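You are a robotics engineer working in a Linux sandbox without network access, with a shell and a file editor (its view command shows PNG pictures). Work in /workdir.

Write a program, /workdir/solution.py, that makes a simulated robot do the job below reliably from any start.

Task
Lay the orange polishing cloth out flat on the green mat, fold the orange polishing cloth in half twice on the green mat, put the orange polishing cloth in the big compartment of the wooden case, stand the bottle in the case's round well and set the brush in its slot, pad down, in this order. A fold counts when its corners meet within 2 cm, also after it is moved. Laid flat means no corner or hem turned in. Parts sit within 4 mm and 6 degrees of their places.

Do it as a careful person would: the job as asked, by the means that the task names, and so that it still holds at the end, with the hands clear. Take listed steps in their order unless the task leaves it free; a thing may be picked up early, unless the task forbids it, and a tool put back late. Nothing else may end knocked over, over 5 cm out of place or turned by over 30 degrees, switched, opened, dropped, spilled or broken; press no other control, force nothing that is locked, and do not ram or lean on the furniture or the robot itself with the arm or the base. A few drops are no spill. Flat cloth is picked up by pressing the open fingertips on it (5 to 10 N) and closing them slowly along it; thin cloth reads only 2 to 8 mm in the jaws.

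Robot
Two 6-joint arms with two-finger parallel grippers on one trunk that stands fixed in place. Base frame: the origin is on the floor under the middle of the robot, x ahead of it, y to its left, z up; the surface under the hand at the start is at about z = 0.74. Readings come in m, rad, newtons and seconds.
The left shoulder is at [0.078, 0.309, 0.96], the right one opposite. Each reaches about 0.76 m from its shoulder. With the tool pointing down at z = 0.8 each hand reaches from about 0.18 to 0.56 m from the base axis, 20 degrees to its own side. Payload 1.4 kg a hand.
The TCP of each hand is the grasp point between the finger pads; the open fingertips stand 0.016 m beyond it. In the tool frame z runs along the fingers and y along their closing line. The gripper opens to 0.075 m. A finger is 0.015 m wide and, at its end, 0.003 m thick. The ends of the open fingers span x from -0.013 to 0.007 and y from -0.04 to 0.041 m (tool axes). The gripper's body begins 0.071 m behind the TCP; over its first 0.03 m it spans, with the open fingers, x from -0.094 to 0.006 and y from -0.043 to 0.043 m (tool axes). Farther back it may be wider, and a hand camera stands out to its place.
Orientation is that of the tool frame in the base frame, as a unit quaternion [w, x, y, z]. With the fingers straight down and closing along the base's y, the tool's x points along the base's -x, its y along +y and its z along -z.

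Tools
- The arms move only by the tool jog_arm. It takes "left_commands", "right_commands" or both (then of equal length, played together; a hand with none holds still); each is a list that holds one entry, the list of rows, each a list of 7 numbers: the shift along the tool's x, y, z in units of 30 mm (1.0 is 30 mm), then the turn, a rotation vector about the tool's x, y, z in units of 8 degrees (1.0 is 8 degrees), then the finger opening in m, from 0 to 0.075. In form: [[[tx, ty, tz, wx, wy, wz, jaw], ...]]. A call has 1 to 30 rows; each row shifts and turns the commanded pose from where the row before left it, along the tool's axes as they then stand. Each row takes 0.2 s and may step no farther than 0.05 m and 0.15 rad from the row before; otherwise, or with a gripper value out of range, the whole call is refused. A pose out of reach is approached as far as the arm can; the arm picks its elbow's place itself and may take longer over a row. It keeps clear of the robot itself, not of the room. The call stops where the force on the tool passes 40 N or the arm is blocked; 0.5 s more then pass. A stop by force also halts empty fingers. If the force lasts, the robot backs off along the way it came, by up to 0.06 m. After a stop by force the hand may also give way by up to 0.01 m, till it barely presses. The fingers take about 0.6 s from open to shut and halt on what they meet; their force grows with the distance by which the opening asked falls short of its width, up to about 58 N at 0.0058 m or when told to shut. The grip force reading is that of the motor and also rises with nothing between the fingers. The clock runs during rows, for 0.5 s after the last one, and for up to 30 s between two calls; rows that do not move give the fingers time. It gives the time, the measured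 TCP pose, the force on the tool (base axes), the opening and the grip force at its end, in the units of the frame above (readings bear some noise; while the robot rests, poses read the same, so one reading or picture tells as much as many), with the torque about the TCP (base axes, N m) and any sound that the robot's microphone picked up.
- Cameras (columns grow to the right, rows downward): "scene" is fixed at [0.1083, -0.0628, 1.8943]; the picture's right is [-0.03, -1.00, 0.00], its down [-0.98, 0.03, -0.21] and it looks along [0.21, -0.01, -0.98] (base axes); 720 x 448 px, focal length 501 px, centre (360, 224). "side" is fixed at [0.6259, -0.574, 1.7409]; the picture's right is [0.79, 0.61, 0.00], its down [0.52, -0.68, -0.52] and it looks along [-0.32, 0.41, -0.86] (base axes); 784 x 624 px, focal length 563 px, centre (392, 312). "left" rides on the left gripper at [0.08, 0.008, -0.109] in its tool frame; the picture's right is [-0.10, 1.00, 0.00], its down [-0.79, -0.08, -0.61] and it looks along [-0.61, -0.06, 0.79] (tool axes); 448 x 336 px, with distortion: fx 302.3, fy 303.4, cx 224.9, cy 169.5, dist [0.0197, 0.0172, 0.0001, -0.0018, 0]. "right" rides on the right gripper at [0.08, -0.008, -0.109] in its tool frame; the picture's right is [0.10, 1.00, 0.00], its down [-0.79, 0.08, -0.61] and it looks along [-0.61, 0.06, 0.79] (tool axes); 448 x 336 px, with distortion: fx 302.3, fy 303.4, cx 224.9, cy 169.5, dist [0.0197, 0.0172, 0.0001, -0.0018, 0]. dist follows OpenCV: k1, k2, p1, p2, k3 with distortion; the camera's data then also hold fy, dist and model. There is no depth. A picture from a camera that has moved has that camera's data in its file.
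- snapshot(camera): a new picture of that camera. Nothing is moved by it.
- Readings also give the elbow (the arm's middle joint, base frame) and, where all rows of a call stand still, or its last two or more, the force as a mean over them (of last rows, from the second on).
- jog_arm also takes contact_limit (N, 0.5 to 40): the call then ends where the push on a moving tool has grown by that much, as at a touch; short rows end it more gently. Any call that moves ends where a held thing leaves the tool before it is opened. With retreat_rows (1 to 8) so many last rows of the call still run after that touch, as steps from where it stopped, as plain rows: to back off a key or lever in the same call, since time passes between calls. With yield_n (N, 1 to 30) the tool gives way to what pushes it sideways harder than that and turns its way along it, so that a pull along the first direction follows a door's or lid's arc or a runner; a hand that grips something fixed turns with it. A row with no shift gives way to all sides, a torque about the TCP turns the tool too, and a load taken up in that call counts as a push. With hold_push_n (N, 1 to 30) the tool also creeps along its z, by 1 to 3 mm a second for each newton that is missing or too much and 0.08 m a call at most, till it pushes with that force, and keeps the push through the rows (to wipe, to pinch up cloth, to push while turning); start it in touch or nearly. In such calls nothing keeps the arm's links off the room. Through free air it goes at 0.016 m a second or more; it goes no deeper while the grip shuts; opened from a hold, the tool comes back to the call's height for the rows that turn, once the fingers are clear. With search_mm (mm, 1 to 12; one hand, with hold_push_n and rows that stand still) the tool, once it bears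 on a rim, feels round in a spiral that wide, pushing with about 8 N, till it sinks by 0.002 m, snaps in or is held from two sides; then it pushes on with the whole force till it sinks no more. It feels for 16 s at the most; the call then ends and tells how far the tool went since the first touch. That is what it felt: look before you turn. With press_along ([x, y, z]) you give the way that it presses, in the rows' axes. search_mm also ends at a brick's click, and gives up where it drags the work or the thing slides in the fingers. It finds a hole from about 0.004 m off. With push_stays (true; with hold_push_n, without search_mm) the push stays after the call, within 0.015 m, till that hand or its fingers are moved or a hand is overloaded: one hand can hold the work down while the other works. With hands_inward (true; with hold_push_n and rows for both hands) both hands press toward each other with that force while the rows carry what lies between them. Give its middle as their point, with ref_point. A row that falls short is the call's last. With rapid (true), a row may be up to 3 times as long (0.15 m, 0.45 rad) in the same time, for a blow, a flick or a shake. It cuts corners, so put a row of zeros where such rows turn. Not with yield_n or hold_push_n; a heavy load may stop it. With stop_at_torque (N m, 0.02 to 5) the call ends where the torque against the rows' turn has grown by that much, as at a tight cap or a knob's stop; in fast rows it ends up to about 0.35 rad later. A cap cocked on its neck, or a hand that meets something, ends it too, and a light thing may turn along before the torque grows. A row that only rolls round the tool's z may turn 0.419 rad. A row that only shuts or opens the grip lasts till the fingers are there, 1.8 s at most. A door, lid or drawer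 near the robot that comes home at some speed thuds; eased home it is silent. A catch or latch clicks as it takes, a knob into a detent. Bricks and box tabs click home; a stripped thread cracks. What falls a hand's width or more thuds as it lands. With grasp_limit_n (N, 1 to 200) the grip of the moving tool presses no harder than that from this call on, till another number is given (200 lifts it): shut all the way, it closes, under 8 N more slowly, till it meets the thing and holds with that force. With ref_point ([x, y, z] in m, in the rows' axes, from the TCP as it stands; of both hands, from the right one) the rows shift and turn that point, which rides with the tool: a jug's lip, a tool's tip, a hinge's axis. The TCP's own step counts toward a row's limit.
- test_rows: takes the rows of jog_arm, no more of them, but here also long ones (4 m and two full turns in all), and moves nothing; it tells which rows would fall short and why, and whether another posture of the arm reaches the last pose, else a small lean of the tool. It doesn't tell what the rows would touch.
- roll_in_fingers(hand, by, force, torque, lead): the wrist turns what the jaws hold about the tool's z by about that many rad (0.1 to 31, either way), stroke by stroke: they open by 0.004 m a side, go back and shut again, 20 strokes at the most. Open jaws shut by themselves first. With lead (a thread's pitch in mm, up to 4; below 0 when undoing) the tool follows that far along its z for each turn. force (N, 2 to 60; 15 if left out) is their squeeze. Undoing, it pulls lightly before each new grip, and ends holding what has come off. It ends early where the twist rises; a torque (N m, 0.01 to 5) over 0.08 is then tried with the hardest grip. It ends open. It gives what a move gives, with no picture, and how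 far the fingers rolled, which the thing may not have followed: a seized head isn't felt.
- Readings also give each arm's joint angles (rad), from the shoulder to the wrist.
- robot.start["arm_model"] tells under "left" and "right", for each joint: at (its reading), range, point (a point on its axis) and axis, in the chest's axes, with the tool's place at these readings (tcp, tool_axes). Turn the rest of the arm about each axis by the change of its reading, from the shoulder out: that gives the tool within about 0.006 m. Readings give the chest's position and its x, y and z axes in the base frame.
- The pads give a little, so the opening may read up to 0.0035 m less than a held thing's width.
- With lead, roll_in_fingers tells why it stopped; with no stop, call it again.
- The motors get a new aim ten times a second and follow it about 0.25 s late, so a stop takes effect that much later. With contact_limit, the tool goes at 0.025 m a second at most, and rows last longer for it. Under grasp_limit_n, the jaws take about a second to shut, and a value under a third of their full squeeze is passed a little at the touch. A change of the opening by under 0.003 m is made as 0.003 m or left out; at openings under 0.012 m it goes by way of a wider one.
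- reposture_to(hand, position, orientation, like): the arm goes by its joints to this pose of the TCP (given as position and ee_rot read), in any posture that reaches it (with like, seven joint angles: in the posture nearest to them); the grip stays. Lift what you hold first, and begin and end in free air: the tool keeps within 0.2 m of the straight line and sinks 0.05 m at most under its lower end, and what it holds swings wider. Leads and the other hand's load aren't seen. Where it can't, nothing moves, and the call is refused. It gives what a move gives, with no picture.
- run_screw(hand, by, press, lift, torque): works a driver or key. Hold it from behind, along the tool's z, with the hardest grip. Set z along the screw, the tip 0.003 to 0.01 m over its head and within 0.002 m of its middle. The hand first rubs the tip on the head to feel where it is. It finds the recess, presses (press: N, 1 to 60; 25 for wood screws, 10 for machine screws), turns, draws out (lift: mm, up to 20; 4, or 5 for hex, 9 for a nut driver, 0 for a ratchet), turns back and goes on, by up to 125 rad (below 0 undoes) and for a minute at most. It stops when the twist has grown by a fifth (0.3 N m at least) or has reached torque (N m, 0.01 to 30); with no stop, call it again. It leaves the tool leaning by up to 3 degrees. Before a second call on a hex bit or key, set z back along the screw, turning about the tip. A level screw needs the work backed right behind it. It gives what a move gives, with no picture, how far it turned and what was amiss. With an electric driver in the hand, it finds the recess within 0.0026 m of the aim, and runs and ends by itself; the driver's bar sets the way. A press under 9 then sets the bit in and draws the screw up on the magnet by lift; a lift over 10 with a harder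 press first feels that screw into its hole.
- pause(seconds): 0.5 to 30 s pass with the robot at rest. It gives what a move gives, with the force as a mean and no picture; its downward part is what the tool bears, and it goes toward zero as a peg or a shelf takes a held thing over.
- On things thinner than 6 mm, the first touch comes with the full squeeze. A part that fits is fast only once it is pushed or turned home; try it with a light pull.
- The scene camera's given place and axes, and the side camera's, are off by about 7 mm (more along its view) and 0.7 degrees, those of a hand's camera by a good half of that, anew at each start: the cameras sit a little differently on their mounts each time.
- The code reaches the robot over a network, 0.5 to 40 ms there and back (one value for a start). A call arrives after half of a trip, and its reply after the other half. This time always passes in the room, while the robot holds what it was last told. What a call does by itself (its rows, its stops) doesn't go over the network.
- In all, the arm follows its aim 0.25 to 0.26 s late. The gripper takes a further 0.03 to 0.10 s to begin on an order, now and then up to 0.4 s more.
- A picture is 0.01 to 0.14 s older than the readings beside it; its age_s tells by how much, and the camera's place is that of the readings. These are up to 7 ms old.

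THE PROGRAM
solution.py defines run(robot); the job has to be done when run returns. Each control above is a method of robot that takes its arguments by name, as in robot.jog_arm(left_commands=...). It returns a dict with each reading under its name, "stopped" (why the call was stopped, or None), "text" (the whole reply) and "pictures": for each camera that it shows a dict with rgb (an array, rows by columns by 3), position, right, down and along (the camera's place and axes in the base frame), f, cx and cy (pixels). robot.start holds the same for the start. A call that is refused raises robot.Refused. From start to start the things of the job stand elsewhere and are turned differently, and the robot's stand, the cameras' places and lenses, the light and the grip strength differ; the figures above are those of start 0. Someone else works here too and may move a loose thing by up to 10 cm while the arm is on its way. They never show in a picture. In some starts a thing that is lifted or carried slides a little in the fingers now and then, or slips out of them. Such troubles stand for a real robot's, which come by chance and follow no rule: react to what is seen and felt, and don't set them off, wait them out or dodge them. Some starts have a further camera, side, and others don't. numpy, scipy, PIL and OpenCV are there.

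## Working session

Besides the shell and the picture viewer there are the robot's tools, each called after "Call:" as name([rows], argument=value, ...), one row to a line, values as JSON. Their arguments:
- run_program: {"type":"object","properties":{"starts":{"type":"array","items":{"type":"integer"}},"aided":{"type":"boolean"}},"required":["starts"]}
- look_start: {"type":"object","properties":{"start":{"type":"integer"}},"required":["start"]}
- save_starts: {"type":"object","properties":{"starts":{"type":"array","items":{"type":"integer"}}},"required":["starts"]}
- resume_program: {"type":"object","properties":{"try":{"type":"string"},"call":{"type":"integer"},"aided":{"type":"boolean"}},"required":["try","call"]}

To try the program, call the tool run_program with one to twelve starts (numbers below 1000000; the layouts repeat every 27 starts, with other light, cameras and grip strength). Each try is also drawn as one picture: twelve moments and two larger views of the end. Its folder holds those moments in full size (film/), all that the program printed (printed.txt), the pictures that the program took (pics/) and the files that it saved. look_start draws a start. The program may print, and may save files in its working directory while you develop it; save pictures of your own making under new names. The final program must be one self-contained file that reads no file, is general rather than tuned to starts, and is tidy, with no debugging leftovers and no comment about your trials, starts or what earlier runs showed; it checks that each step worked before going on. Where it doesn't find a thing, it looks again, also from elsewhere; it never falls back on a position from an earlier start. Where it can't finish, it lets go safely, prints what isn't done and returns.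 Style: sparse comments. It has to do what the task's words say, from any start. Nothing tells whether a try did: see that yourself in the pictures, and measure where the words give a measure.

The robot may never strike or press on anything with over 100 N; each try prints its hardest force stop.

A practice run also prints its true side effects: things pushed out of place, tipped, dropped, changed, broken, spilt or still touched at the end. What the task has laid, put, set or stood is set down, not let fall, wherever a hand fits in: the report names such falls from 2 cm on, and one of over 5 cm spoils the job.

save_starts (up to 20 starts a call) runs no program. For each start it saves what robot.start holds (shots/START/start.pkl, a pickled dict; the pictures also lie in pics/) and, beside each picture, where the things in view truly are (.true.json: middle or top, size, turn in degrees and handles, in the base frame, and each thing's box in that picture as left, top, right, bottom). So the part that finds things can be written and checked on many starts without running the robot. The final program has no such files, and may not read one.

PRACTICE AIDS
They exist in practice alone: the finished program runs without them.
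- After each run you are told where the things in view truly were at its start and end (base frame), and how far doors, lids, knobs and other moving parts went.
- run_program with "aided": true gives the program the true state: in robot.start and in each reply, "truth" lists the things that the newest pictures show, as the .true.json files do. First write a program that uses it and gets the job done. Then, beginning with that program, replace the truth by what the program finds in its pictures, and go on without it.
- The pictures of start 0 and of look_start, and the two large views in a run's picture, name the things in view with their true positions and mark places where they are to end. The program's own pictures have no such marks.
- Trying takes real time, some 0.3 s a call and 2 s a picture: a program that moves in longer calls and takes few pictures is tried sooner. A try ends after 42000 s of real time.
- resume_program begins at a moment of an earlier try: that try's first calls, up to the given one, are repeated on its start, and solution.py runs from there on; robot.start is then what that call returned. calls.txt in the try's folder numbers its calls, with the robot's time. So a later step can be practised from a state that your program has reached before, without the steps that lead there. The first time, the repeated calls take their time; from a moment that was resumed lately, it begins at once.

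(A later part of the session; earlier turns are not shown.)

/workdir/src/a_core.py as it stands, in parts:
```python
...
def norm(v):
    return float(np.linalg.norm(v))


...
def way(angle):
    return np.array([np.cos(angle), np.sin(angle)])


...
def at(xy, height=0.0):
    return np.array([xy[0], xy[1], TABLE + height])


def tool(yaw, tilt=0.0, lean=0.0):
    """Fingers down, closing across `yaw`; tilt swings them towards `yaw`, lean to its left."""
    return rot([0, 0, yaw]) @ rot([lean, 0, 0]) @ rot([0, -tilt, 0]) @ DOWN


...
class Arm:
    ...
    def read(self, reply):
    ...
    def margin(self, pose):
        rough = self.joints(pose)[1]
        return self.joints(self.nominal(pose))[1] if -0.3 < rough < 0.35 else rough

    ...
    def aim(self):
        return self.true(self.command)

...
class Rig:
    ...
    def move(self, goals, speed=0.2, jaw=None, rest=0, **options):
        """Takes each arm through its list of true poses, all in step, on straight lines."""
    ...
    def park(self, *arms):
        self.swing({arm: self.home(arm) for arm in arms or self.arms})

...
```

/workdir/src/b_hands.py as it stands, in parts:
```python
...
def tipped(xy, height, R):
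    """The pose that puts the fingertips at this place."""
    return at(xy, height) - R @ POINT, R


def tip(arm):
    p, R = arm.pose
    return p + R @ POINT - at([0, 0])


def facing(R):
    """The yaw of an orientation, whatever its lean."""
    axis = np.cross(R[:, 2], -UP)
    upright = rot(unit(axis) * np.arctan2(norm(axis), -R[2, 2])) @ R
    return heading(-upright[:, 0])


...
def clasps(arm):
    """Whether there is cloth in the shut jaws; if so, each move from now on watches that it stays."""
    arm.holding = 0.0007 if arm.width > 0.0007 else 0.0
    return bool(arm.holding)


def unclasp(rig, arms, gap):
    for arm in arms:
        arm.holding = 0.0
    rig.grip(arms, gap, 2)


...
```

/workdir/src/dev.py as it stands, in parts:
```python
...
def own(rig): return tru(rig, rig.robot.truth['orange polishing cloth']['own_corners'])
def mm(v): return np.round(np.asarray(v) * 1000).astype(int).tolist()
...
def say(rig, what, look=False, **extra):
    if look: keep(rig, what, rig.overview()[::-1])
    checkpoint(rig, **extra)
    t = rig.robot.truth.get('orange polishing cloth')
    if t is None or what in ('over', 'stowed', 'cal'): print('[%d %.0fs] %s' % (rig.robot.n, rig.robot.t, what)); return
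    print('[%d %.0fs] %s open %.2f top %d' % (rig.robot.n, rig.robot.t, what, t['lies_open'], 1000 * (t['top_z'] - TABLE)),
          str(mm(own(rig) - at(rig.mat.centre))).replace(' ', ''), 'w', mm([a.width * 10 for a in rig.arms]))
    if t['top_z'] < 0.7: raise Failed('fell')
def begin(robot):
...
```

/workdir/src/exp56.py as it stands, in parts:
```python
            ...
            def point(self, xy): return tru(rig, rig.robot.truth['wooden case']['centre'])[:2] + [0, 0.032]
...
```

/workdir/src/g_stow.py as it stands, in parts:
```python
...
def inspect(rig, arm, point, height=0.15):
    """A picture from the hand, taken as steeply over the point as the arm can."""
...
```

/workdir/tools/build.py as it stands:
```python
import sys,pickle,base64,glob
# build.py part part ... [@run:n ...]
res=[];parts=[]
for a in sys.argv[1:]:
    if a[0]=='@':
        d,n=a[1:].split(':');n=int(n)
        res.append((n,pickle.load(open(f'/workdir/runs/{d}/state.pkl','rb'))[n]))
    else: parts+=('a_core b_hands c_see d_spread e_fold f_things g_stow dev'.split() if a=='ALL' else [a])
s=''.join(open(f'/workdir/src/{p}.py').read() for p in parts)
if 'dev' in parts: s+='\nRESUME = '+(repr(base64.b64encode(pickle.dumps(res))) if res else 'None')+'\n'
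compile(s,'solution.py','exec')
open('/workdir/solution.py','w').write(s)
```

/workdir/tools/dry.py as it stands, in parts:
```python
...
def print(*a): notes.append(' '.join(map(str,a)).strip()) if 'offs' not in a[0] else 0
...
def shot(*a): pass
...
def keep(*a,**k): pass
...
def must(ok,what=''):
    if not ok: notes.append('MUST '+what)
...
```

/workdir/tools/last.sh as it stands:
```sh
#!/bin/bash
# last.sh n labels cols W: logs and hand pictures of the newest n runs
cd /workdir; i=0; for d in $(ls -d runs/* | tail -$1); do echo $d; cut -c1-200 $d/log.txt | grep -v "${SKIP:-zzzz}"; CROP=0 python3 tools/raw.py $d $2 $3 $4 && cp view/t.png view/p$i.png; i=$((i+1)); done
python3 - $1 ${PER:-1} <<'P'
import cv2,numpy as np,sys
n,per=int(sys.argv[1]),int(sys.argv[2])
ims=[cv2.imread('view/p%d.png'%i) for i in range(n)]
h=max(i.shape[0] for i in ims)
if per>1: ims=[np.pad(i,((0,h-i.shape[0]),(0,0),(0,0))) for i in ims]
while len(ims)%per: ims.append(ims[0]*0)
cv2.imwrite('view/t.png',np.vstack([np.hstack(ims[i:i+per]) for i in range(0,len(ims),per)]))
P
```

Call:
resume_program(try="090_start14", call=186, aided=true)

```text
start 14: the program ran to its end; ended at 414 s after 54 calls; force stops 0; side effects: none; picture: runs/115_start14/film.png
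truly, at the start (base frame, m): orange polishing cloth middle [0.465, -0.309, 0.757], its own corners [[0.476, -0.193, 0.741], [0.47, -0.289, 0.741], [0.515, -0.383, 0.744], [0.474, -0.254, 0.773]], 24% lying open; green mat top [0.525, -0.055, 0.74], turned -90.0 degrees; big compartment of the wooden case top [0.485, 0.298, 0.75], turned -90.0 degrees; cleaner bottle middle [0.523, 0.543, 0.789], turned -73.0 degrees; record brush middle [0.449, 0.432, 0.76], turned -81.0 degrees; cleaning job tray middle [0.485, 0.31, 0.747], turned -90.0 degrees; wooden case middle [0.485, 0.268, 0.758], turned -90.0 degrees
truly, at the end (base frame, m): orange polishing cloth middle [0.508, 0.322, 0.768], its own corners [[0.431, 0.363, 0.751], [0.421, 0.36, 0.751], [0.603, 0.32, 0.741], [0.564, 0.29, 0.763]], 28% lying open; green mat top [0.525, -0.055, 0.74], turned -90.0 degrees; big compartment of the wooden case top [0.485, 0.298, 0.75], turned -90.0 degrees; cleaner bottle middle [0.523, 0.543, 0.789], turned -73.0 degrees; record brush middle [0.449, 0.432, 0.76], turned -81.0 degrees; wooden case middle [0.485, 0.268, 0.758], turned -90.0 degrees; cleaning job tray middle [0.485, 0.31, 0.747], turned -90.0 degrees; channel one fader middle [0.484, -0.698, 0.789], slid to 0.0 (shut 0.0, open 0.07); channel two fader middle [0.481, -0.728, 0.789], slid to 0.008 (shut 0.0, open 0.07); channel three fader middle [0.466, -0.755, 0.789], slid to 0.004 (shut 0.0, open 0.07); channel four fader middle [0.451, -0.781, 0.789], slid to 0.0 (shut 0.0, open 0.07)
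truly, parts that move: channel one fader slides from 0 (shut) to 70 (open) mm: 0 at the start, 0 to 0 on the way, 0 at the end; channel two fader slides from 0 (shut) to 70 (open) mm: 8 at the start, 8 to 8 on the way, 8 at the end; channel three fader slides from 0 (shut) to 70 (open) mm: 4 at the start, 4 to 4 on the way, 4 at the end; channel four fader slides from 0 (shut) to 70 (open) mm: 0 at the start, 0 to 0 on the way, 0 at the end; channel five fader slides from 0 (shut) to 70 (open) mm: 8 at the start, 8 to 8 on the way, 8 at the end; channel six fader slides from 0 (shut) to 70 (open) mm: 4 at the start, 4 to 4 on the way, 4 at the end; effect fader slides from 0 (shut) to 70 (open) mm: 0 at the start, 0 to 0 on the way, 0 at the end
```

Call:
resume_program(try="072_start17", call=136, aided=true)

```text
start 17: the program ran to its end; ended at 336 s after 54 calls; force stops 0; side effects: none; picture: runs/116_start17/film.png
truly, at the start (base frame, m): orange polishing cloth middle [0.537, -0.404, 0.756], its own corners [[0.508, -0.298, 0.741], [0.546, -0.376, 0.741], [0.597, -0.468, 0.741], [0.564, -0.379, 0.741]], 28% lying open; green mat top [0.525, -0.055, 0.74], turned -90.0 degrees; big compartment of the wooden case top [0.485, 0.298, 0.75], turned -90.0 degrees; cleaner bottle middle [0.471, 0.549, 0.789], turned 42.0 degrees; record brush middle [0.449, 0.432, 0.76], turned -81.0 degrees; cleaning job tray middle [0.485, 0.31, 0.747], turned -90.0 degrees; wooden case middle [0.485, 0.268, 0.758], turned -90.0 degrees
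truly, at the end (base frame, m): orange polishing cloth middle [0.496, 0.299, 0.753], its own corners [[0.435, 0.357, 0.751], [0.444, 0.363, 0.753], [0.435, 0.362, 0.753], [0.446, 0.359, 0.756]], 27% lying open; green mat top [0.525, -0.055, 0.74], turned -90.0 degrees; big compartment of the wooden case top [0.485, 0.298, 0.75], turned -90.0 degrees; cleaner bottle middle [0.471, 0.549, 0.789], turned 42.0 degrees; record brush middle [0.449, 0.432, 0.76], turned -81.0 degrees; wooden case middle [0.485, 0.268, 0.758], turned -90.0 degrees; cleaning job tray middle [0.485, 0.31, 0.747], turned -90.0 degrees; channel one fader middle [0.484, -0.698, 0.789], slid to 0.0 (shut 0.0, open 0.07); channel two fader middle [0.481, -0.728, 0.789], slid to 0.008 (shut 0.0, open 0.07); channel three fader middle [0.466, -0.755, 0.789], slid to 0.004 (shut 0.0, open 0.07); channel four fader middle [0.451, -0.781, 0.789], slid to 0.0 (shut 0.0, open 0.07)
truly, parts that move: channel one fader slides from 0 (shut) to 70 (open) mm: 0 at the start, 0 to 0 on the way, 0 at the end; channel two fader slides from 0 (shut) to 70 (open) mm: 8 at the start, 8 to 8 on the way, 8 at the end; channel three fader slides from 0 (shut) to 70 (open) mm: 4 at the start, 4 to 4 on the way, 4 at the end; channel four fader slides from 0 (shut) to 70 (open) mm: 0 at the start, 0 to 0 on the way, 0 at the end
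```

```bash
cd /workdir; SKIP='unmoved\|apart' tools/last.sh 4 f,h,bay 10 200
```

```text
runs/113_start11
  [176] begun    [[14,0],[12,0],[-12,-4],[-12,-3]] w [496, 22] [[-2, 1, 1], [0, -2, 2]]
  [181] lift     [[29,-12],[27,-11],[-33,-16],[-35,-14]] w [749, 22] [[3, -39, 37], [0, -4, 58]]
  [183] shut     [[41,-11],[39,-9],[-40,-16],[-43,-13]] w [26, 22] [[2, -41, 39], [0, -4, 58]]
   lean 0.12 0.05   lean 0.12 0.30   lean 0.12 0.40[185 307s] hang2 open 0.11 top 152 [[83,44,24],[59,42,19],[59,42,11],[70,42,14]] w [26, 22]
   lean 0.12 0.35   lean 0.12 0.30   lean 0.12 0.50   lean 0.12 0.70   lean -0.42 0.30[187 311s] down2 open 0.22 top 49 [[-16,55,15],[-41,57,1],[-7,45,1],[-10,52,6]] w [26, 22]
   lean 0.12 0.55   lean 0.12 0.30[194 321s] fold_twice [97, 117, 6] open 0.26 top 29 [[-14,55,15],[-40,58,1],[-6,44,1],[-8,51,6]] w [243, 243]
   extents [135, 128] yaw 0.04
SPREAD 37/37
[199 330s] shut tilt 0.10 open 0.26 top 20 [[-25,56,14],[-43,59,1],[-13,49,1],[-18,54,6]] w [38, 243]
[202 338s] over3 [-42, 460, 135] open 0.07 top 149 [[-100,482,44],[-97,442,27],[-101,454,18],[-99,473,36]] w [29, 243]
[204 341s] down3 open 0.26 top 39 [[-106,406,28],[-100,411,11],[-103,417,11],[-104,415,18]] w [29, 243]
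[211 349s] pack None open 0.28 top 28 [[-106,406,28],[-100,411,11],[-103,417,11],[-104,415,18]] w [246, 243]
   bay 16 [142, 140] [76, 71]
[217 367s] PACKED False 11/20 open 0.28 top 28 [[-106,406,28],[-100,411,11],[-103,417,11],[-104,415,18]] w [246, 243]
runs/114_start8
  [185] begun    [[14,1],[12,1],[-14,-4],[-11,-2]] w [490, 19] [[-3, 1, 0], [0, 0, 2]]
  [190] lift     [[34,-7],[33,-8],[-41,-17],[-39,-14]] w [747, 19] [[6, -45, 41], [-3, 0, 62]]
  [192] shut     [[63,0],[60,-2],[-53,-16],[-46,-16]] w [25, 19] [[2, -45, 40], [1, 1, 62]]
   lean 0.12 0.00   lean 0.12 0.30   lean 0.12 0.30[194 349s] hang2 open 0.10 top 158 [[118,24,21],[110,23,29],[129,23,32],[127,22,22]] w [25, 19]
   lean 0.12 0.30   lean 0.12 0.30   lean 0.12 0.50   lean 0.12 0.70   lean 0.12 0.15[196 354s] down2 open 0.19 top 54 [[34,29,2],[22,32,1],[30,28,3],[37,27,2]] w [25, 19]
   lean 0.12 0.60   lean 0.12 0.30[203 364s] fold_twice [95, 122, 5] open 0.26 top 18 [[35,29,2],[23,32,1],[30,27,3],[38,27,2]] w [236, 239]
   extents [131, 134] yaw 0.03
SPREAD 16/16
[208 374s] shut tilt 0.00 open 0.25 top 17 [[39,32,2],[27,34,1],[33,30,3],[41,30,2]] w [34, 239]
[211 382s] over3 [-40, 464, 132] open 0.11 top 145 [[-85,448,11],[-82,447,16],[-91,479,36],[-85,467,32]] w [31, 239]
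[213 386s] down3 open 0.27 top 33 [[-89,426,12],[-87,420,10],[-95,416,12],[-93,426,13]] w [31, 239]
[220 393s] pack None open 0.28 top 29 [[-89,426,12],[-87,420,11],[-95,416,13],[-93,426,13]] w [245, 239]
   bay 22 [133, 136] [72, 76]
[226 413s] PACKED False 12/12 open 0.28 top 29 [[-89,426,12],[-87,420,11],[-95,416,13],[-93,426,13]] w [245, 239]
runs/115_start14
  [199] begun    [[14,-2],[16,-4],[-10,-5],[-11,-3]] w [500, 19] [[-3, 2, 0], [1, 1, 2]]
  [204] lift     [[21,-11],[38,-10],[-34,-12],[-26,-8]] w [747, 19] [[-4, -32, 31], [1, 1, 57]]
  [206] shut     [[26,-10],[48,-7],[-52,-14],[-41,-6]] w [22, 19] [[-3, -33, 31], [1, 1, 57]]
   lean 0.12 0.15   lean 0.12 0.30   lean 0.12 0.50[208 354s] hang2 open 0.13 top 150 [[27,13,23],[58,12,23],[39,7,1],[30,10,1]] w [22, 19]
   lean 0.12 0.45   lean 0.12 0.30   lean 0.12 0.50   lean 0.12 0.70   lean 0.12 0.25[210 358s] down2 open 0.20 top 50 [[-35,16,1],[-40,30,3],[-16,32,1],[-15,19,1]] w [22, 19]
   lean 0.12 0.70   lean 0.12 0.30[217 373s] fold_twice [100, 113, 10] open 0.27 top 34 [[-33,16,1],[-34,35,2],[-12,34,1],[-12,19,1]] w [244, 237]
   extents [144, 125] yaw 0.02
SPREAD 28/28
[222 382s] shut tilt 0.10 open 0.26 top 42 [[-35,16,1],[-43,32,4],[-16,29,1],[-15,18,1]] w [19, 237]
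[225 390s] over3 [-39, 463, 138] open 0.21 top 151 [[-91,479,36],[-87,489,35],[82,375,3],[38,352,31]] w [19, 237]
[227 394s] down3 open 0.28 top 63 [[-90,419,11],[-96,418,11],[82,379,1],[41,344,16]] w [19, 237]
[234 401s] pack [141, 120, 70] open 0.28 top 61 [[-91,419,11],[-101,416,11],[80,374,1],[41,345,23]] w [248, 237]
   extents [228, 34] yaw -0.80
   bay 35 [175, 149] [109, 87]
[240 414s] PACKED False 186/187 open 0.28 top 61 [[-91,419,11],[-101,416,11],[80,374,1],[41,345,23]] w [248, 237]
runs/116_start17
  [149] begun    [[10,1],[11,-3],[-13,0],[-14,-1]] w [497, 23] [[-2, 3, -2], [0, 1, 2]]
  [154] lift     [[31,-5],[33,-9],[-36,-6],[-37,-7]] w [750, 23] [[5, -41, 36], [-1, 0, 56]]
  [156] shut     [[50,2],[53,-2],[-39,-6],[-41,-7]] w [25, 23] [[4, -40, 35], [-1, 0, 56]]
   lean 0.12 0.05   lean 0.12 0.30   lean 0.12 0.40[158 279s] hang2 open 0.11 top 153 [[63,25,24],[77,18,23],[85,23,23],[89,23,35]] w [25, 23]
   lean 0.12 0.35   lean 0.12 0.30   lean 0.12 0.50   lean 0.12 0.70   lean 0.12 0.15[160 283s] down2 open 0.21 top 50 [[-34,36,1],[-21,25,2],[-23,36,1],[-31,34,8]] w [25, 23]
   lean 0.12 0.50   lean 0.12 0.30[167 293s] fold_twice [102, 121, 8] open 0.26 top 20 [[-32,37,1],[-19,25,2],[-21,37,1],[-28,34,9]] w [235, 242]
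   extents [135, 131] yaw 0.19
SPREAD 18/18
[172 303s] shut tilt 0.05 open 0.25 top 19 [[-35,37,1],[-22,25,2],[-24,36,1],[-34,33,9]] w [39, 242]
[175 311s] over3 [-43, 465, 132] open 0.11 top 147 [[-94,443,21],[-82,474,38],[-87,495,37],[-82,497,35]] w [32, 242]
[177 314s] down3 open 0.25 top 36 [[-93,411,11],[-84,416,14],[-93,416,13],[-81,412,17]] w [23, 242]
[184 323s] pack None open 0.27 top 33 [[-93,411,11],[-84,417,13],[-93,416,13],[-82,413,16]] w [251, 242]
   bay 18 [134, 134] [82, 69]
[190 336s] PACKED False 11/12 open 0.27 top 33 [[-93,411,11],[-84,417,13],[-93,416,13],[-82,413,16]] w [251, 242]
```

View /workdir/view/t.png

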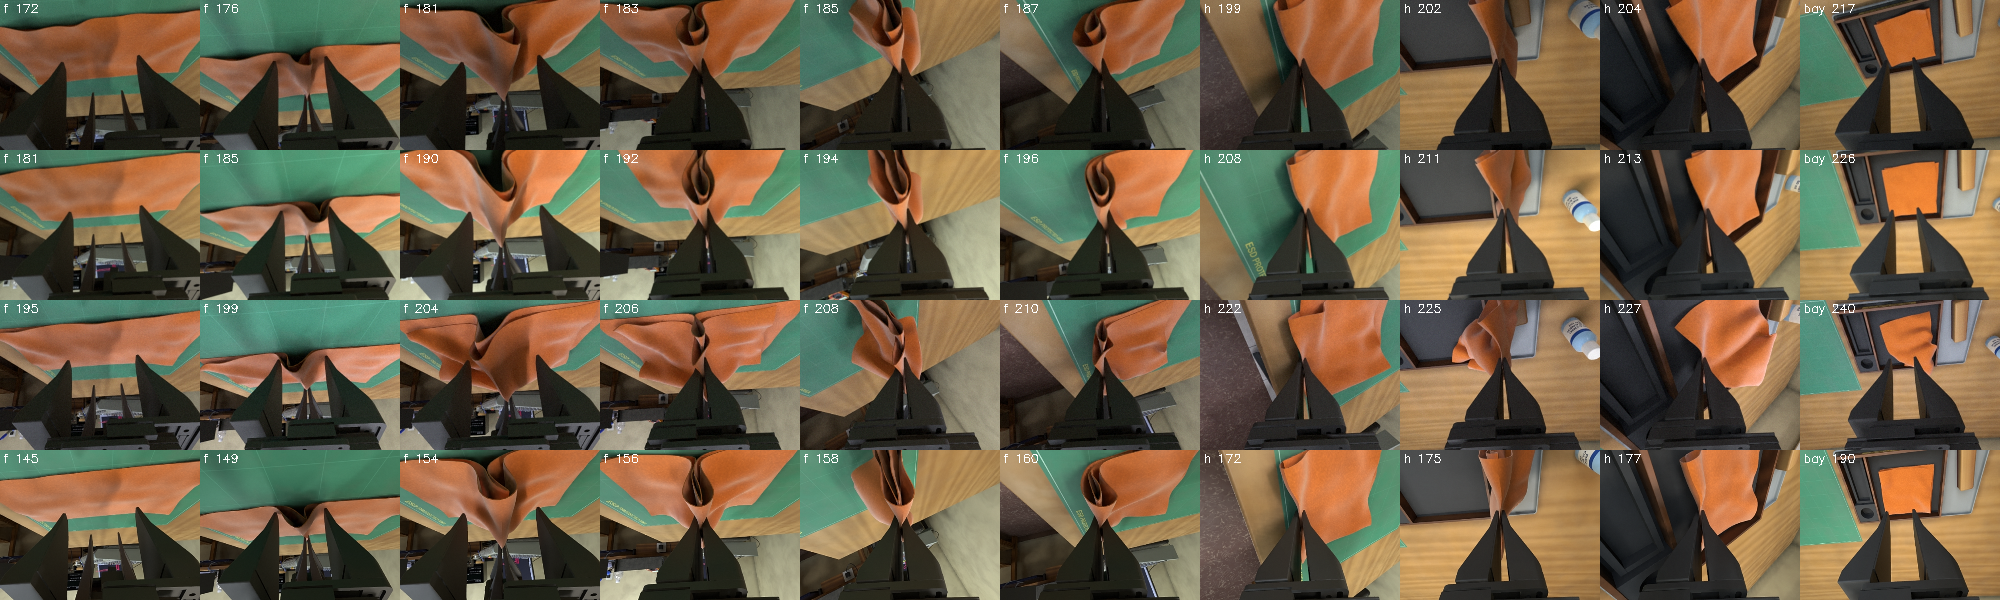

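```bash
cd /workdir && cat > src/exp58.py <<'E'
MODE, PS2, T2, LE2 = 'B', 0.6, 0.4, 0.9
def spreadof(rig):
    c = own(rig); return '%d/%d' % (mm(np.linalg.norm(c[:, None, :2] - c[:, :2], axis=2).max()), mm(np.linalg.norm(c[:, None] - c, axis=2).max()))
def main(robot):
    global LIMIT
    LIMIT = 3000
    rig = begin(robot)
    left, right, mat = rig.left, rig.right, rig.mat
    clasps(left)
    yaw = facing(left.aim[1]) + np.pi / 2
    def pose(xy, height, tail, lean):
        options = [(t, l) for t in T2 + np.arange(0, 0.3, 0.05) for l in lean + np.arange(0, 0.5, 0.05)]
        options.sort(key=lambda o: o[0] + o[1])
        t, l = max(options, key=lambda o: min(0.1, left.margin(tipped(xy, height, tool(tail - np.pi / 2, *o)))))
        print(' (%.2f %.2f)' % (t, l), end='')
        return tipped(xy, height, tool(tail - np.pi / 2, t, l))
    def go(origin, tail, path, **options):
        must(rig.move({left: [pose(origin + s * way(tail), h, tail, lean) for s, h, lean in path]}, **options))
    def r_away():
        unclasp(rig, [right], 0.03)
        p, R = right.aim
        rig.move({right: [(p + d, R) for d in np.array([[0, -0.03, 0.015], [0, -0.06, 0.06]])]}, speed=0.1)
        rig.park(right)
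    tail = mat.yaw + PS2
    centre = mat.point(max(0.42 - mat.centre[0], -0.055), np.clip(-mat.centre[1], 0.0, 0.075))
    end = centre - 0.046 * way(tail)
    r_away()
    shot(rig, left, 'f')
    must(rig.move({left: pose(tip(left)[:2], 0.08, yaw, 0)}, speed=0.1))
    go(end, tail, [(0.15, 0.135, 0)], speed=0.1, rest=2)
    shot(rig, left, 'f'); say(rig, 'hang2')
    go(end, tail, [(0.14, 0.115, 0), (0.09, 0.09, 0.2)], speed=0.1)
    shot(rig, left, 'f'); say(rig, 'touch')
    go(end, tail, [(0.055, 0.06, 0.5), (0.025, 0.032, LE2), (0, 0.02, LE2)], speed=0.1, rest=1)
    shot(rig, left, 'f'); say(rig, 'down2')
    unclasp(rig, [left], 0.024)
    go(end, tail, [(-0.035, 0.03, LE2), (-0.045, 0.07, 0.5)], speed=0.08)
    keep(rig, 'f', [inspect(rig, rig.left, at(centre), 0.17)]); say(rig, 'SPREAD %s' % spreadof(rig))
E
echo "@113_start11:183 @114_start8:192 @116_start17:156 @105_start0:136" > tools/ridge.txt
python3 tools/build.py ALL exp58 $(cat tools/ridge.txt)
```

```text
(no output)
```

Call:
resume_program(try="113_start11", call=183, aided=true)

```text
start 11: the program ran to its end; ended at 324 s after 15 calls; force stops 0; side effects: none; picture: runs/117_start11/film.png
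truly, at the start (base frame, m): orange polishing cloth middle [0.415, -0.523, 0.706], its own corners [[0.407, -0.431, 0.752], [0.432, -0.469, 0.741], [0.438, -0.526, 0.598], [0.376, -0.551, 0.62]], 15% lying open; green mat top [0.475, -0.105, 0.74], turned -90.0 degrees; big compartment of the wooden case top [0.435, 0.248, 0.75], turned -90.0 degrees; cleaner bottle middle [0.444, 0.488, 0.789], turned -121.0 degrees; record brush middle [0.399, 0.382, 0.76], turned -81.0 degrees; cleaning job tray middle [0.435, 0.26, 0.747], turned -90.0 degrees; wooden case middle [0.435, 0.218, 0.758], turned -90.0 degrees
truly, at the end (base frame, m): orange polishing cloth middle [0.421, -0.047, 0.745], its own corners [[0.44, 0.034, 0.751], [0.419, 0.025, 0.741], [0.445, 0.036, 0.741], [0.447, 0.035, 0.745]], 27% lying open; green mat top [0.475, -0.105, 0.74], turned -90.0 degrees; big compartment of the wooden case top [0.435, 0.248, 0.75], turned -90.0 degrees; cleaner bottle middle [0.444, 0.488, 0.789], turned -121.0 degrees; record brush middle [0.399, 0.382, 0.76], turned -81.0 degrees; wooden case middle [0.435, 0.218, 0.758], turned -90.0 degrees; cleaning job tray middle [0.435, 0.26, 0.747], turned -90.0 degrees; channel one fader middle [0.434, -0.747, 0.789], slid to 0.0 (shut 0.0, open 0.07); channel two fader middle [0.431, -0.778, 0.789], slid to 0.008 (shut 0.0, open 0.07)
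truly, parts that move: channel one fader slides from 0 (shut) to 70 (open) mm: 0 at the start, 0 to 0 on the way, 0 at the end; channel two fader slides from 0 (shut) to 70 (open) mm: 8 at the start, 8 to 8 on the way, 8 at the end; channel three fader slides from 0 (shut) to 70 (open) mm: 4 at the start, 4 to 4 on the way, 4 at the end
```

Call:
resume_program(try="116_start17", call=156, aided=true)

```text
start 17: the program ran to its end; ended at 297 s after 15 calls; force stops 0; side effects: none; picture: runs/118_start17/film.png
truly, at the start (base frame, m): orange polishing cloth middle [0.537, -0.404, 0.756], its own corners [[0.508, -0.298, 0.741], [0.546, -0.376, 0.741], [0.597, -0.468, 0.741], [0.564, -0.379, 0.741]], 28% lying open; green mat top [0.525, -0.055, 0.74], turned -90.0 degrees; big compartment of the wooden case top [0.485, 0.298, 0.75], turned -90.0 degrees; cleaner bottle middle [0.471, 0.549, 0.789], turned 42.0 degrees; record brush middle [0.449, 0.432, 0.76], turned -81.0 degrees; cleaning job tray middle [0.485, 0.31, 0.747], turned -90.0 degrees; wooden case middle [0.485, 0.268, 0.758], turned -90.0 degrees
truly, at the end (base frame, m): orange polishing cloth middle [0.474, -0.018, 0.744], its own corners [[0.48, 0.064, 0.741], [0.495, 0.06, 0.743], [0.488, 0.069, 0.741], [0.483, 0.061, 0.749]], 28% lying open; green mat top [0.525, -0.055, 0.74], turned -90.0 degrees; big compartment of the wooden case top [0.485, 0.298, 0.75], turned -90.0 degrees; cleaner bottle middle [0.471, 0.549, 0.789], turned 42.0 degrees; record brush middle [0.449, 0.432, 0.76], turned -81.0 degrees; wooden case middle [0.485, 0.268, 0.758], turned -90.0 degrees; cleaning job tray middle [0.485, 0.31, 0.747], turned -90.0 degrees; channel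 one fader middle [0.484, -0.698, 0.789], slid to 0.0 (shut 0.0, open 0.07); channel two fader middle [0.481, -0.728, 0.789], slid to 0.008 (shut 0.0, open 0.07); channel three fader middle [0.466, -0.755, 0.789], slid to 0.004 (shut 0.0, open 0.07); channel four fader middle [0.451, -0.781, 0.789], slid to 0.0 (shut 0.0, open 0.07)
truly, parts that move: channel one fader slides from 0 (shut) to 70 (open) mm: 0 at the start, 0 to 0 on the way, 0 at the end; channel two fader slides from 0 (shut) to 70 (open) mm: 8 at the start, 8 to 8 on the way, 8 at the end; channel three fader slides from 0 (shut) to 70 (open) mm: 4 at the start, 4 to 4 on the way, 4 at the end; channel four fader slides from 0 (shut) to 70 (open) mm: 0 at the start, 0 to 0 on the way, 0 at the end
```

Call:
resume_program(try="105_start0", call=136, aided=true)

```text
start 0: the program ran to its end; ended at 233 s after 15 calls; force stops 0; side effects: none; picture: runs/119_start0/film.png
truly, at the start (base frame, m): orange polishing cloth middle [0.447, -0.444, 0.756], its own corners [[0.411, -0.342, 0.741], [0.452, -0.416, 0.741], [0.53, -0.51, 0.741], [0.487, -0.414, 0.741]], 26% lying open; green mat top [0.475, -0.155, 0.74], turned -90.0 degrees; big compartment of the wooden case top [0.435, 0.198, 0.75], turned -90.0 degrees; cleaner bottle middle [0.5, 0.435, 0.789], turned -43.0 degrees; record brush middle [0.399, 0.332, 0.76], turned -81.0 degrees; cleaning job tray middle [0.435, 0.21, 0.747], turned -90.0 degrees; wooden case middle [0.435, 0.168, 0.758], turned -90.0 degrees
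truly, at the end (base frame, m): orange polishing cloth middle [0.426, -0.097, 0.744], its own corners [[0.439, -0.011, 0.743], [0.435, -0.011, 0.743], [0.423, -0.014, 0.753], [0.419, -0.024, 0.741]], 27% lying open; green mat top [0.475, -0.155, 0.74], turned -90.0 degrees; big compartment of the wooden case top [0.435, 0.198, 0.75], turned -90.0 degrees; cleaner bottle middle [0.5, 0.435, 0.789], turned -43.0 degrees; record brush middle [0.399, 0.332, 0.76], turned -81.0 degrees; wooden case middle [0.435, 0.168, 0.758], turned -90.0 degrees; cleaning job tray middle [0.435, 0.21, 0.747], turned -90.0 degrees; channel one fader middle [0.434, -0.797, 0.789], slid to 0.0 (shut 0.0, open 0.07)
truly, parts that move: channel one fader slides from 0 (shut) to 70 (open) mm: 0 at the start, 0 to 0 on the way, 0 at the end; channel two fader slides from 0 (shut) to 70 (open) mm: 8 at the start, 8 to 8 on the way, 8 at the end; channel three fader slides from 0 (shut) to 70 (open) mm: 4 at the start, 4 to 4 on the way, 4 at the end; channel four fader slides from 0 (shut) to 70 (open) mm: 0 at the start, 0 to 0 on the way, 0 at the end; channel five fader slides from 0 (shut) to 70 (open) mm: 8 at the start, 8 to 8 on the way, 8 at the end
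```

```bash
cd /workdir; SKIP='unmoved\|apart' tools/last.sh 3 f,h,bay 5 300
```

```text
runs/117_start11
 (0.50 0.10) (0.40 0.00)[190 314s] hang2 open 0.08 top 159 [[33,168,34],[-11,147,33],[-4,155,21],[19,164,22]] w [26, 301]
 (0.40 0.00) (0.40 0.20)[192 316s] touch open 0.14 top 113 [[0,161,11],[-40,130,1],[-14,156,1],[0,159,1]] w [26, 301]
 (0.40 0.50) (0.40 0.90) (0.40 0.90)[194 319s] down2 open 0.26 top 41 [[-36,139,10],[-57,129,1],[-31,141,1],[-29,140,6]] w [26, 301]
 (0.40 0.90) (0.40 0.50)[198 324s] SPREAD 30/30 open 0.27 top 16 [[-35,139,11],[-56,130,1],[-30,141,1],[-28,140,5]] w [243, 301]
runs/118_start17
 (0.50 0.10) (0.40 0.05)[163 286s] hang2 open 0.08 top 167 [[-3,147,44],[17,150,39],[18,156,36],[24,157,46]] w [25, 299]
 (0.40 0.00) (0.40 0.20)[165 288s] touch open 0.14 top 110 [[-30,130,1],[-10,131,1],[-9,143,1],[-10,137,3]] w [25, 299]
 (0.40 0.50) (0.40 0.90) (0.40 0.90)[167 291s] down2 open 0.26 top 39 [[-46,119,1],[-31,115,3],[-39,124,1],[-44,116,8]] w [25, 299]
 (0.40 0.90) (0.40 0.50)[171 296s] SPREAD 16/16 open 0.28 top 17 [[-46,119,1],[-31,115,3],[-38,124,1],[-43,116,9]] w [235, 299]
runs/119_start0
 (0.50 0.10) (0.50 0.05)[143 223s] hang2 open 0.08 top 170 [[10,168,34],[17,172,36],[25,183,48],[6,161,46]] w [27, 304]
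 (0.45 0.05) (0.40 0.20)[145 224s] touch open 0.12 top 128 [[-22,156,1],[-22,158,1],[-23,162,12],[-45,134,7]] w [27, 304]
 (0.40 0.50) (0.40 0.90) (0.40 0.90)[147 228s] down2 open 0.26 top 46 [[-37,144,3],[-41,144,3],[-53,141,13],[-56,131,1]] w [27, 304]
 (0.40 0.90) (0.40 0.50)[151 233s] SPREAD 24/24 open 0.27 top 18 [[-36,144,3],[-40,144,3],[-52,141,13],[-56,131,1]] w [236, 304]
```

View /workdir/view/t.png

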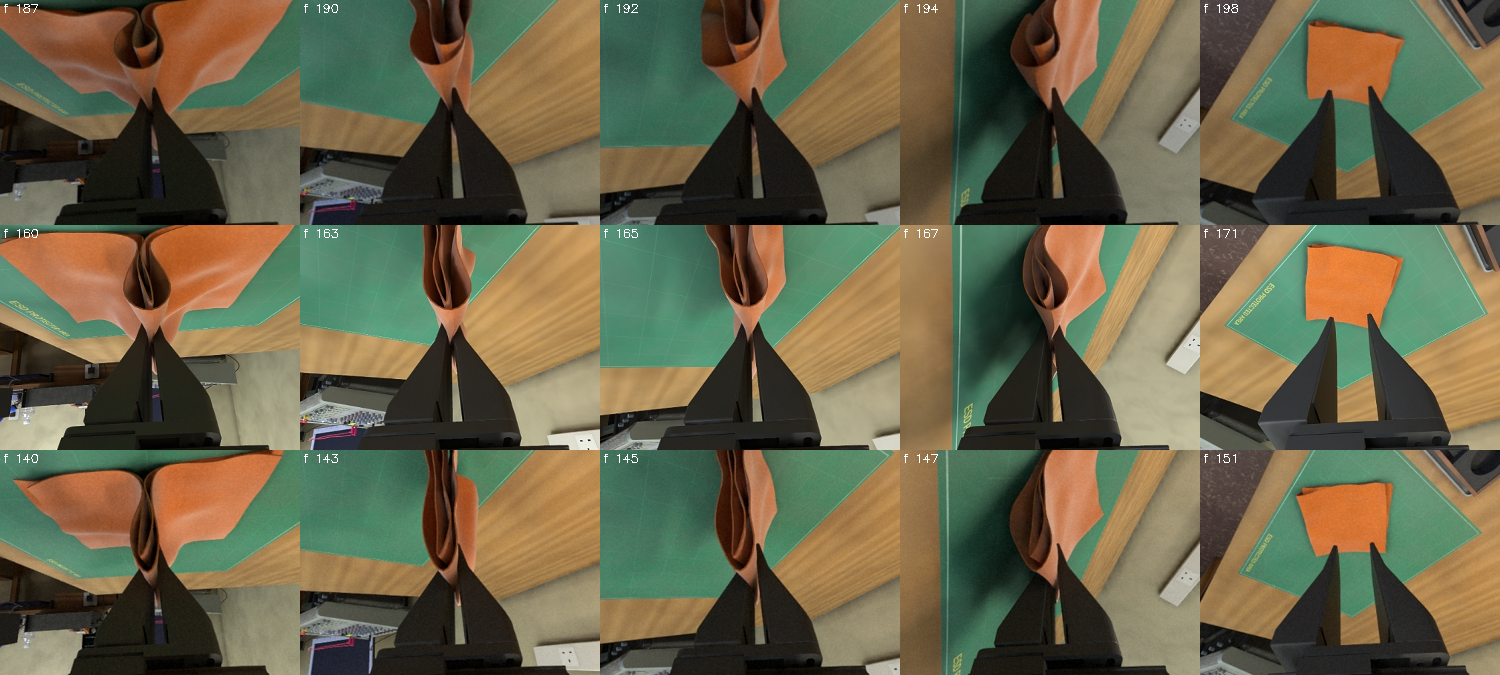

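```bash
cd /workdir && python3 - <<'P'
s=open('src/exp58.py').read()
s=s.replace("'B', 0.6, 0.4, 0.9","'B', 0.5, 0.4, 0.9")
s=s.replace("[(0.15, 0.135, 0)]","[(0.22, 0.135, 0)]")
s=s.replace("""[(0.14, 0.115, 0), (0.09, 0.09, 0.2)], speed=0.1)
""","""[(0.21, 0.115, 0), (0.16, 0.085, 0.1)], speed=0.1)
    shot(rig, left, 'f'); say(rig, 'touch')
    go(end, tail, [(0.085, 0.075, 0.4)], speed=0.1)
""")
s=s.replace("(0.055, 0.06, 0.5)","(0.05, 0.052, 0.7)").replace("    r_away()\n    shot(rig, left, 'f')\n","    r_away()\n")
open('src/exp58.py','w').write(s)
P
python3 tools/build.py ALL exp58 $(cat tools/ridge.txt)
```

```text
(no output)
```

Call:
resume_program(try="113_start11", call=183, aided=true)

```text
start 11: the program ran to its end; ended at 327 s after 16 calls; force stops 0; side effects: none; picture: runs/120_start11/film.png
truly, at the start (base frame, m): orange polishing cloth middle [0.415, -0.523, 0.706], its own corners [[0.407, -0.431, 0.752], [0.432, -0.469, 0.741], [0.438, -0.526, 0.598], [0.376, -0.551, 0.62]], 15% lying open; green mat top [0.475, -0.105, 0.74], turned -90.0 degrees; big compartment of the wooden case top [0.435, 0.248, 0.75], turned -90.0 degrees; cleaner bottle middle [0.444, 0.488, 0.789], turned -121.0 degrees; record brush middle [0.399, 0.382, 0.76], turned -81.0 degrees; cleaning job tray middle [0.435, 0.26, 0.747], turned -90.0 degrees; wooden case middle [0.435, 0.218, 0.758], turned -90.0 degrees
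truly, at the end (base frame, m): orange polishing cloth middle [0.419, -0.048, 0.744], its own corners [[0.445, 0.03, 0.754], [0.435, 0.031, 0.741], [0.453, 0.031, 0.741], [0.451, 0.033, 0.746]], 27% lying open; green mat top [0.475, -0.105, 0.74], turned -90.0 degrees; big compartment of the wooden case top [0.435, 0.248, 0.75], turned -90.0 degrees; cleaner bottle middle [0.444, 0.488, 0.789], turned -121.0 degrees; record brush middle [0.399, 0.382, 0.76], turned -81.0 degrees; wooden case middle [0.435, 0.218, 0.758], turned -90.0 degrees; cleaning job tray middle [0.435, 0.26, 0.747], turned -90.0 degrees; channel one fader middle [0.434, -0.747, 0.789], slid to 0.0 (shut 0.0, open 0.07); channel two fader middle [0.431, -0.778, 0.789], slid to 0.008 (shut 0.0, open 0.07)
truly, parts that move: channel one fader slides from 0 (shut) to 70 (open) mm: 0 at the start, 0 to 0 on the way, 0 at the end; channel two fader slides from 0 (shut) to 70 (open) mm: 8 at the start, 8 to 8 on the way, 8 at the end
```

Call:
resume_program(try="105_start0", call=136, aided=true)

```text
start 0: the program ran to its end; ended at 235 s after 16 calls; force stops 0; side effects: none; picture: runs/121_start0/film.png
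truly, at the start (base frame, m): orange polishing cloth middle [0.447, -0.444, 0.756], its own corners [[0.411, -0.342, 0.741], [0.452, -0.416, 0.741], [0.53, -0.51, 0.741], [0.487, -0.414, 0.741]], 26% lying open; green mat top [0.475, -0.155, 0.74], turned -90.0 degrees; big compartment of the wooden case top [0.435, 0.198, 0.75], turned -90.0 degrees; cleaner bottle middle [0.5, 0.435, 0.789], turned -43.0 degrees; record brush middle [0.399, 0.332, 0.76], turned -81.0 degrees; cleaning job tray middle [0.435, 0.21, 0.747], turned -90.0 degrees; wooden case middle [0.435, 0.168, 0.758], turned -90.0 degrees
truly, at the end (base frame, m): orange polishing cloth middle [0.423, -0.096, 0.743], its own corners [[0.444, -0.012, 0.744], [0.441, -0.011, 0.744], [0.429, -0.014, 0.754], [0.432, -0.02, 0.741]], 28% lying open; green mat top [0.475, -0.155, 0.74], turned -90.0 degrees; big compartment of the wooden case top [0.435, 0.198, 0.75], turned -90.0 degrees; cleaner bottle middle [0.5, 0.435, 0.789], turned -43.0 degrees; record brush middle [0.399, 0.332, 0.76], turned -81.0 degrees; wooden case middle [0.435, 0.168, 0.758], turned -90.0 degrees; cleaning job tray middle [0.435, 0.21, 0.747], turned -90.0 degrees
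```

```bash
cd /workdir; SKIP='unmoved\|apart' tools/last.sh 2 f,h,bay 5 300
```

```text
runs/120_start11
 (0.50 0.10) (0.55 0.10)[189 316s] hang2 open 0.08 top 168 [[111,184,36],[71,170,31],[77,174,20],[96,178,23]] w [26, 301]
 (0.50 0.10) (0.40 0.10)[191 317s] touch open 0.14 top 111 [[75,184,12],[39,166,1],[58,181,1],[75,180,1]] w [26, 301]
 (0.40 0.40)[193 319s] touch open 0.18 top 97 [[13,163,11],[-14,152,1],[13,160,1],[15,163,2]] w [26, 301]
 (0.40 0.70) (0.40 0.90) (0.40 0.90)[195 321s] down2 open 0.26 top 42 [[-30,135,14],[-40,135,1],[-23,137,1],[-25,138,7]] w [26, 301]
 (0.40 0.90) (0.40 0.50)[199 327s] SPREAD 18/18 open 0.27 top 17 [[-30,135,14],[-40,136,1],[-22,136,1],[-24,138,6]] w [243, 301]
runs/121_start0
 (0.50 0.10) (0.65 0.15)[142 223s] hang2 open 0.08 top 174 [[94,186,30],[97,187,33],[103,198,45],[88,180,42]] w [27, 304]
 (0.65 0.05) (0.50 0.10)[144 225s] touch open 0.11 top 124 [[62,183,1],[63,184,1],[57,188,7],[38,168,1]] w [27, 304]
 (0.40 0.40)[146 227s] touch open 0.16 top 107 [[6,166,1],[5,168,2],[-1,168,6],[-6,157,1]] w [27, 304]
 (0.40 0.70) (0.40 0.90) (0.40 0.90)[148 229s] down2 open 0.26 top 44 [[-31,143,4],[-34,144,4],[-46,141,13],[-43,135,1]] w [27, 304]
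 (0.40 0.90) (0.40 0.50)[152 235s] SPREAD 15/18 open 0.28 top 16 [[-31,143,4],[-34,144,4],[-46,141,14],[-43,135,1]] w [236, 304]
```

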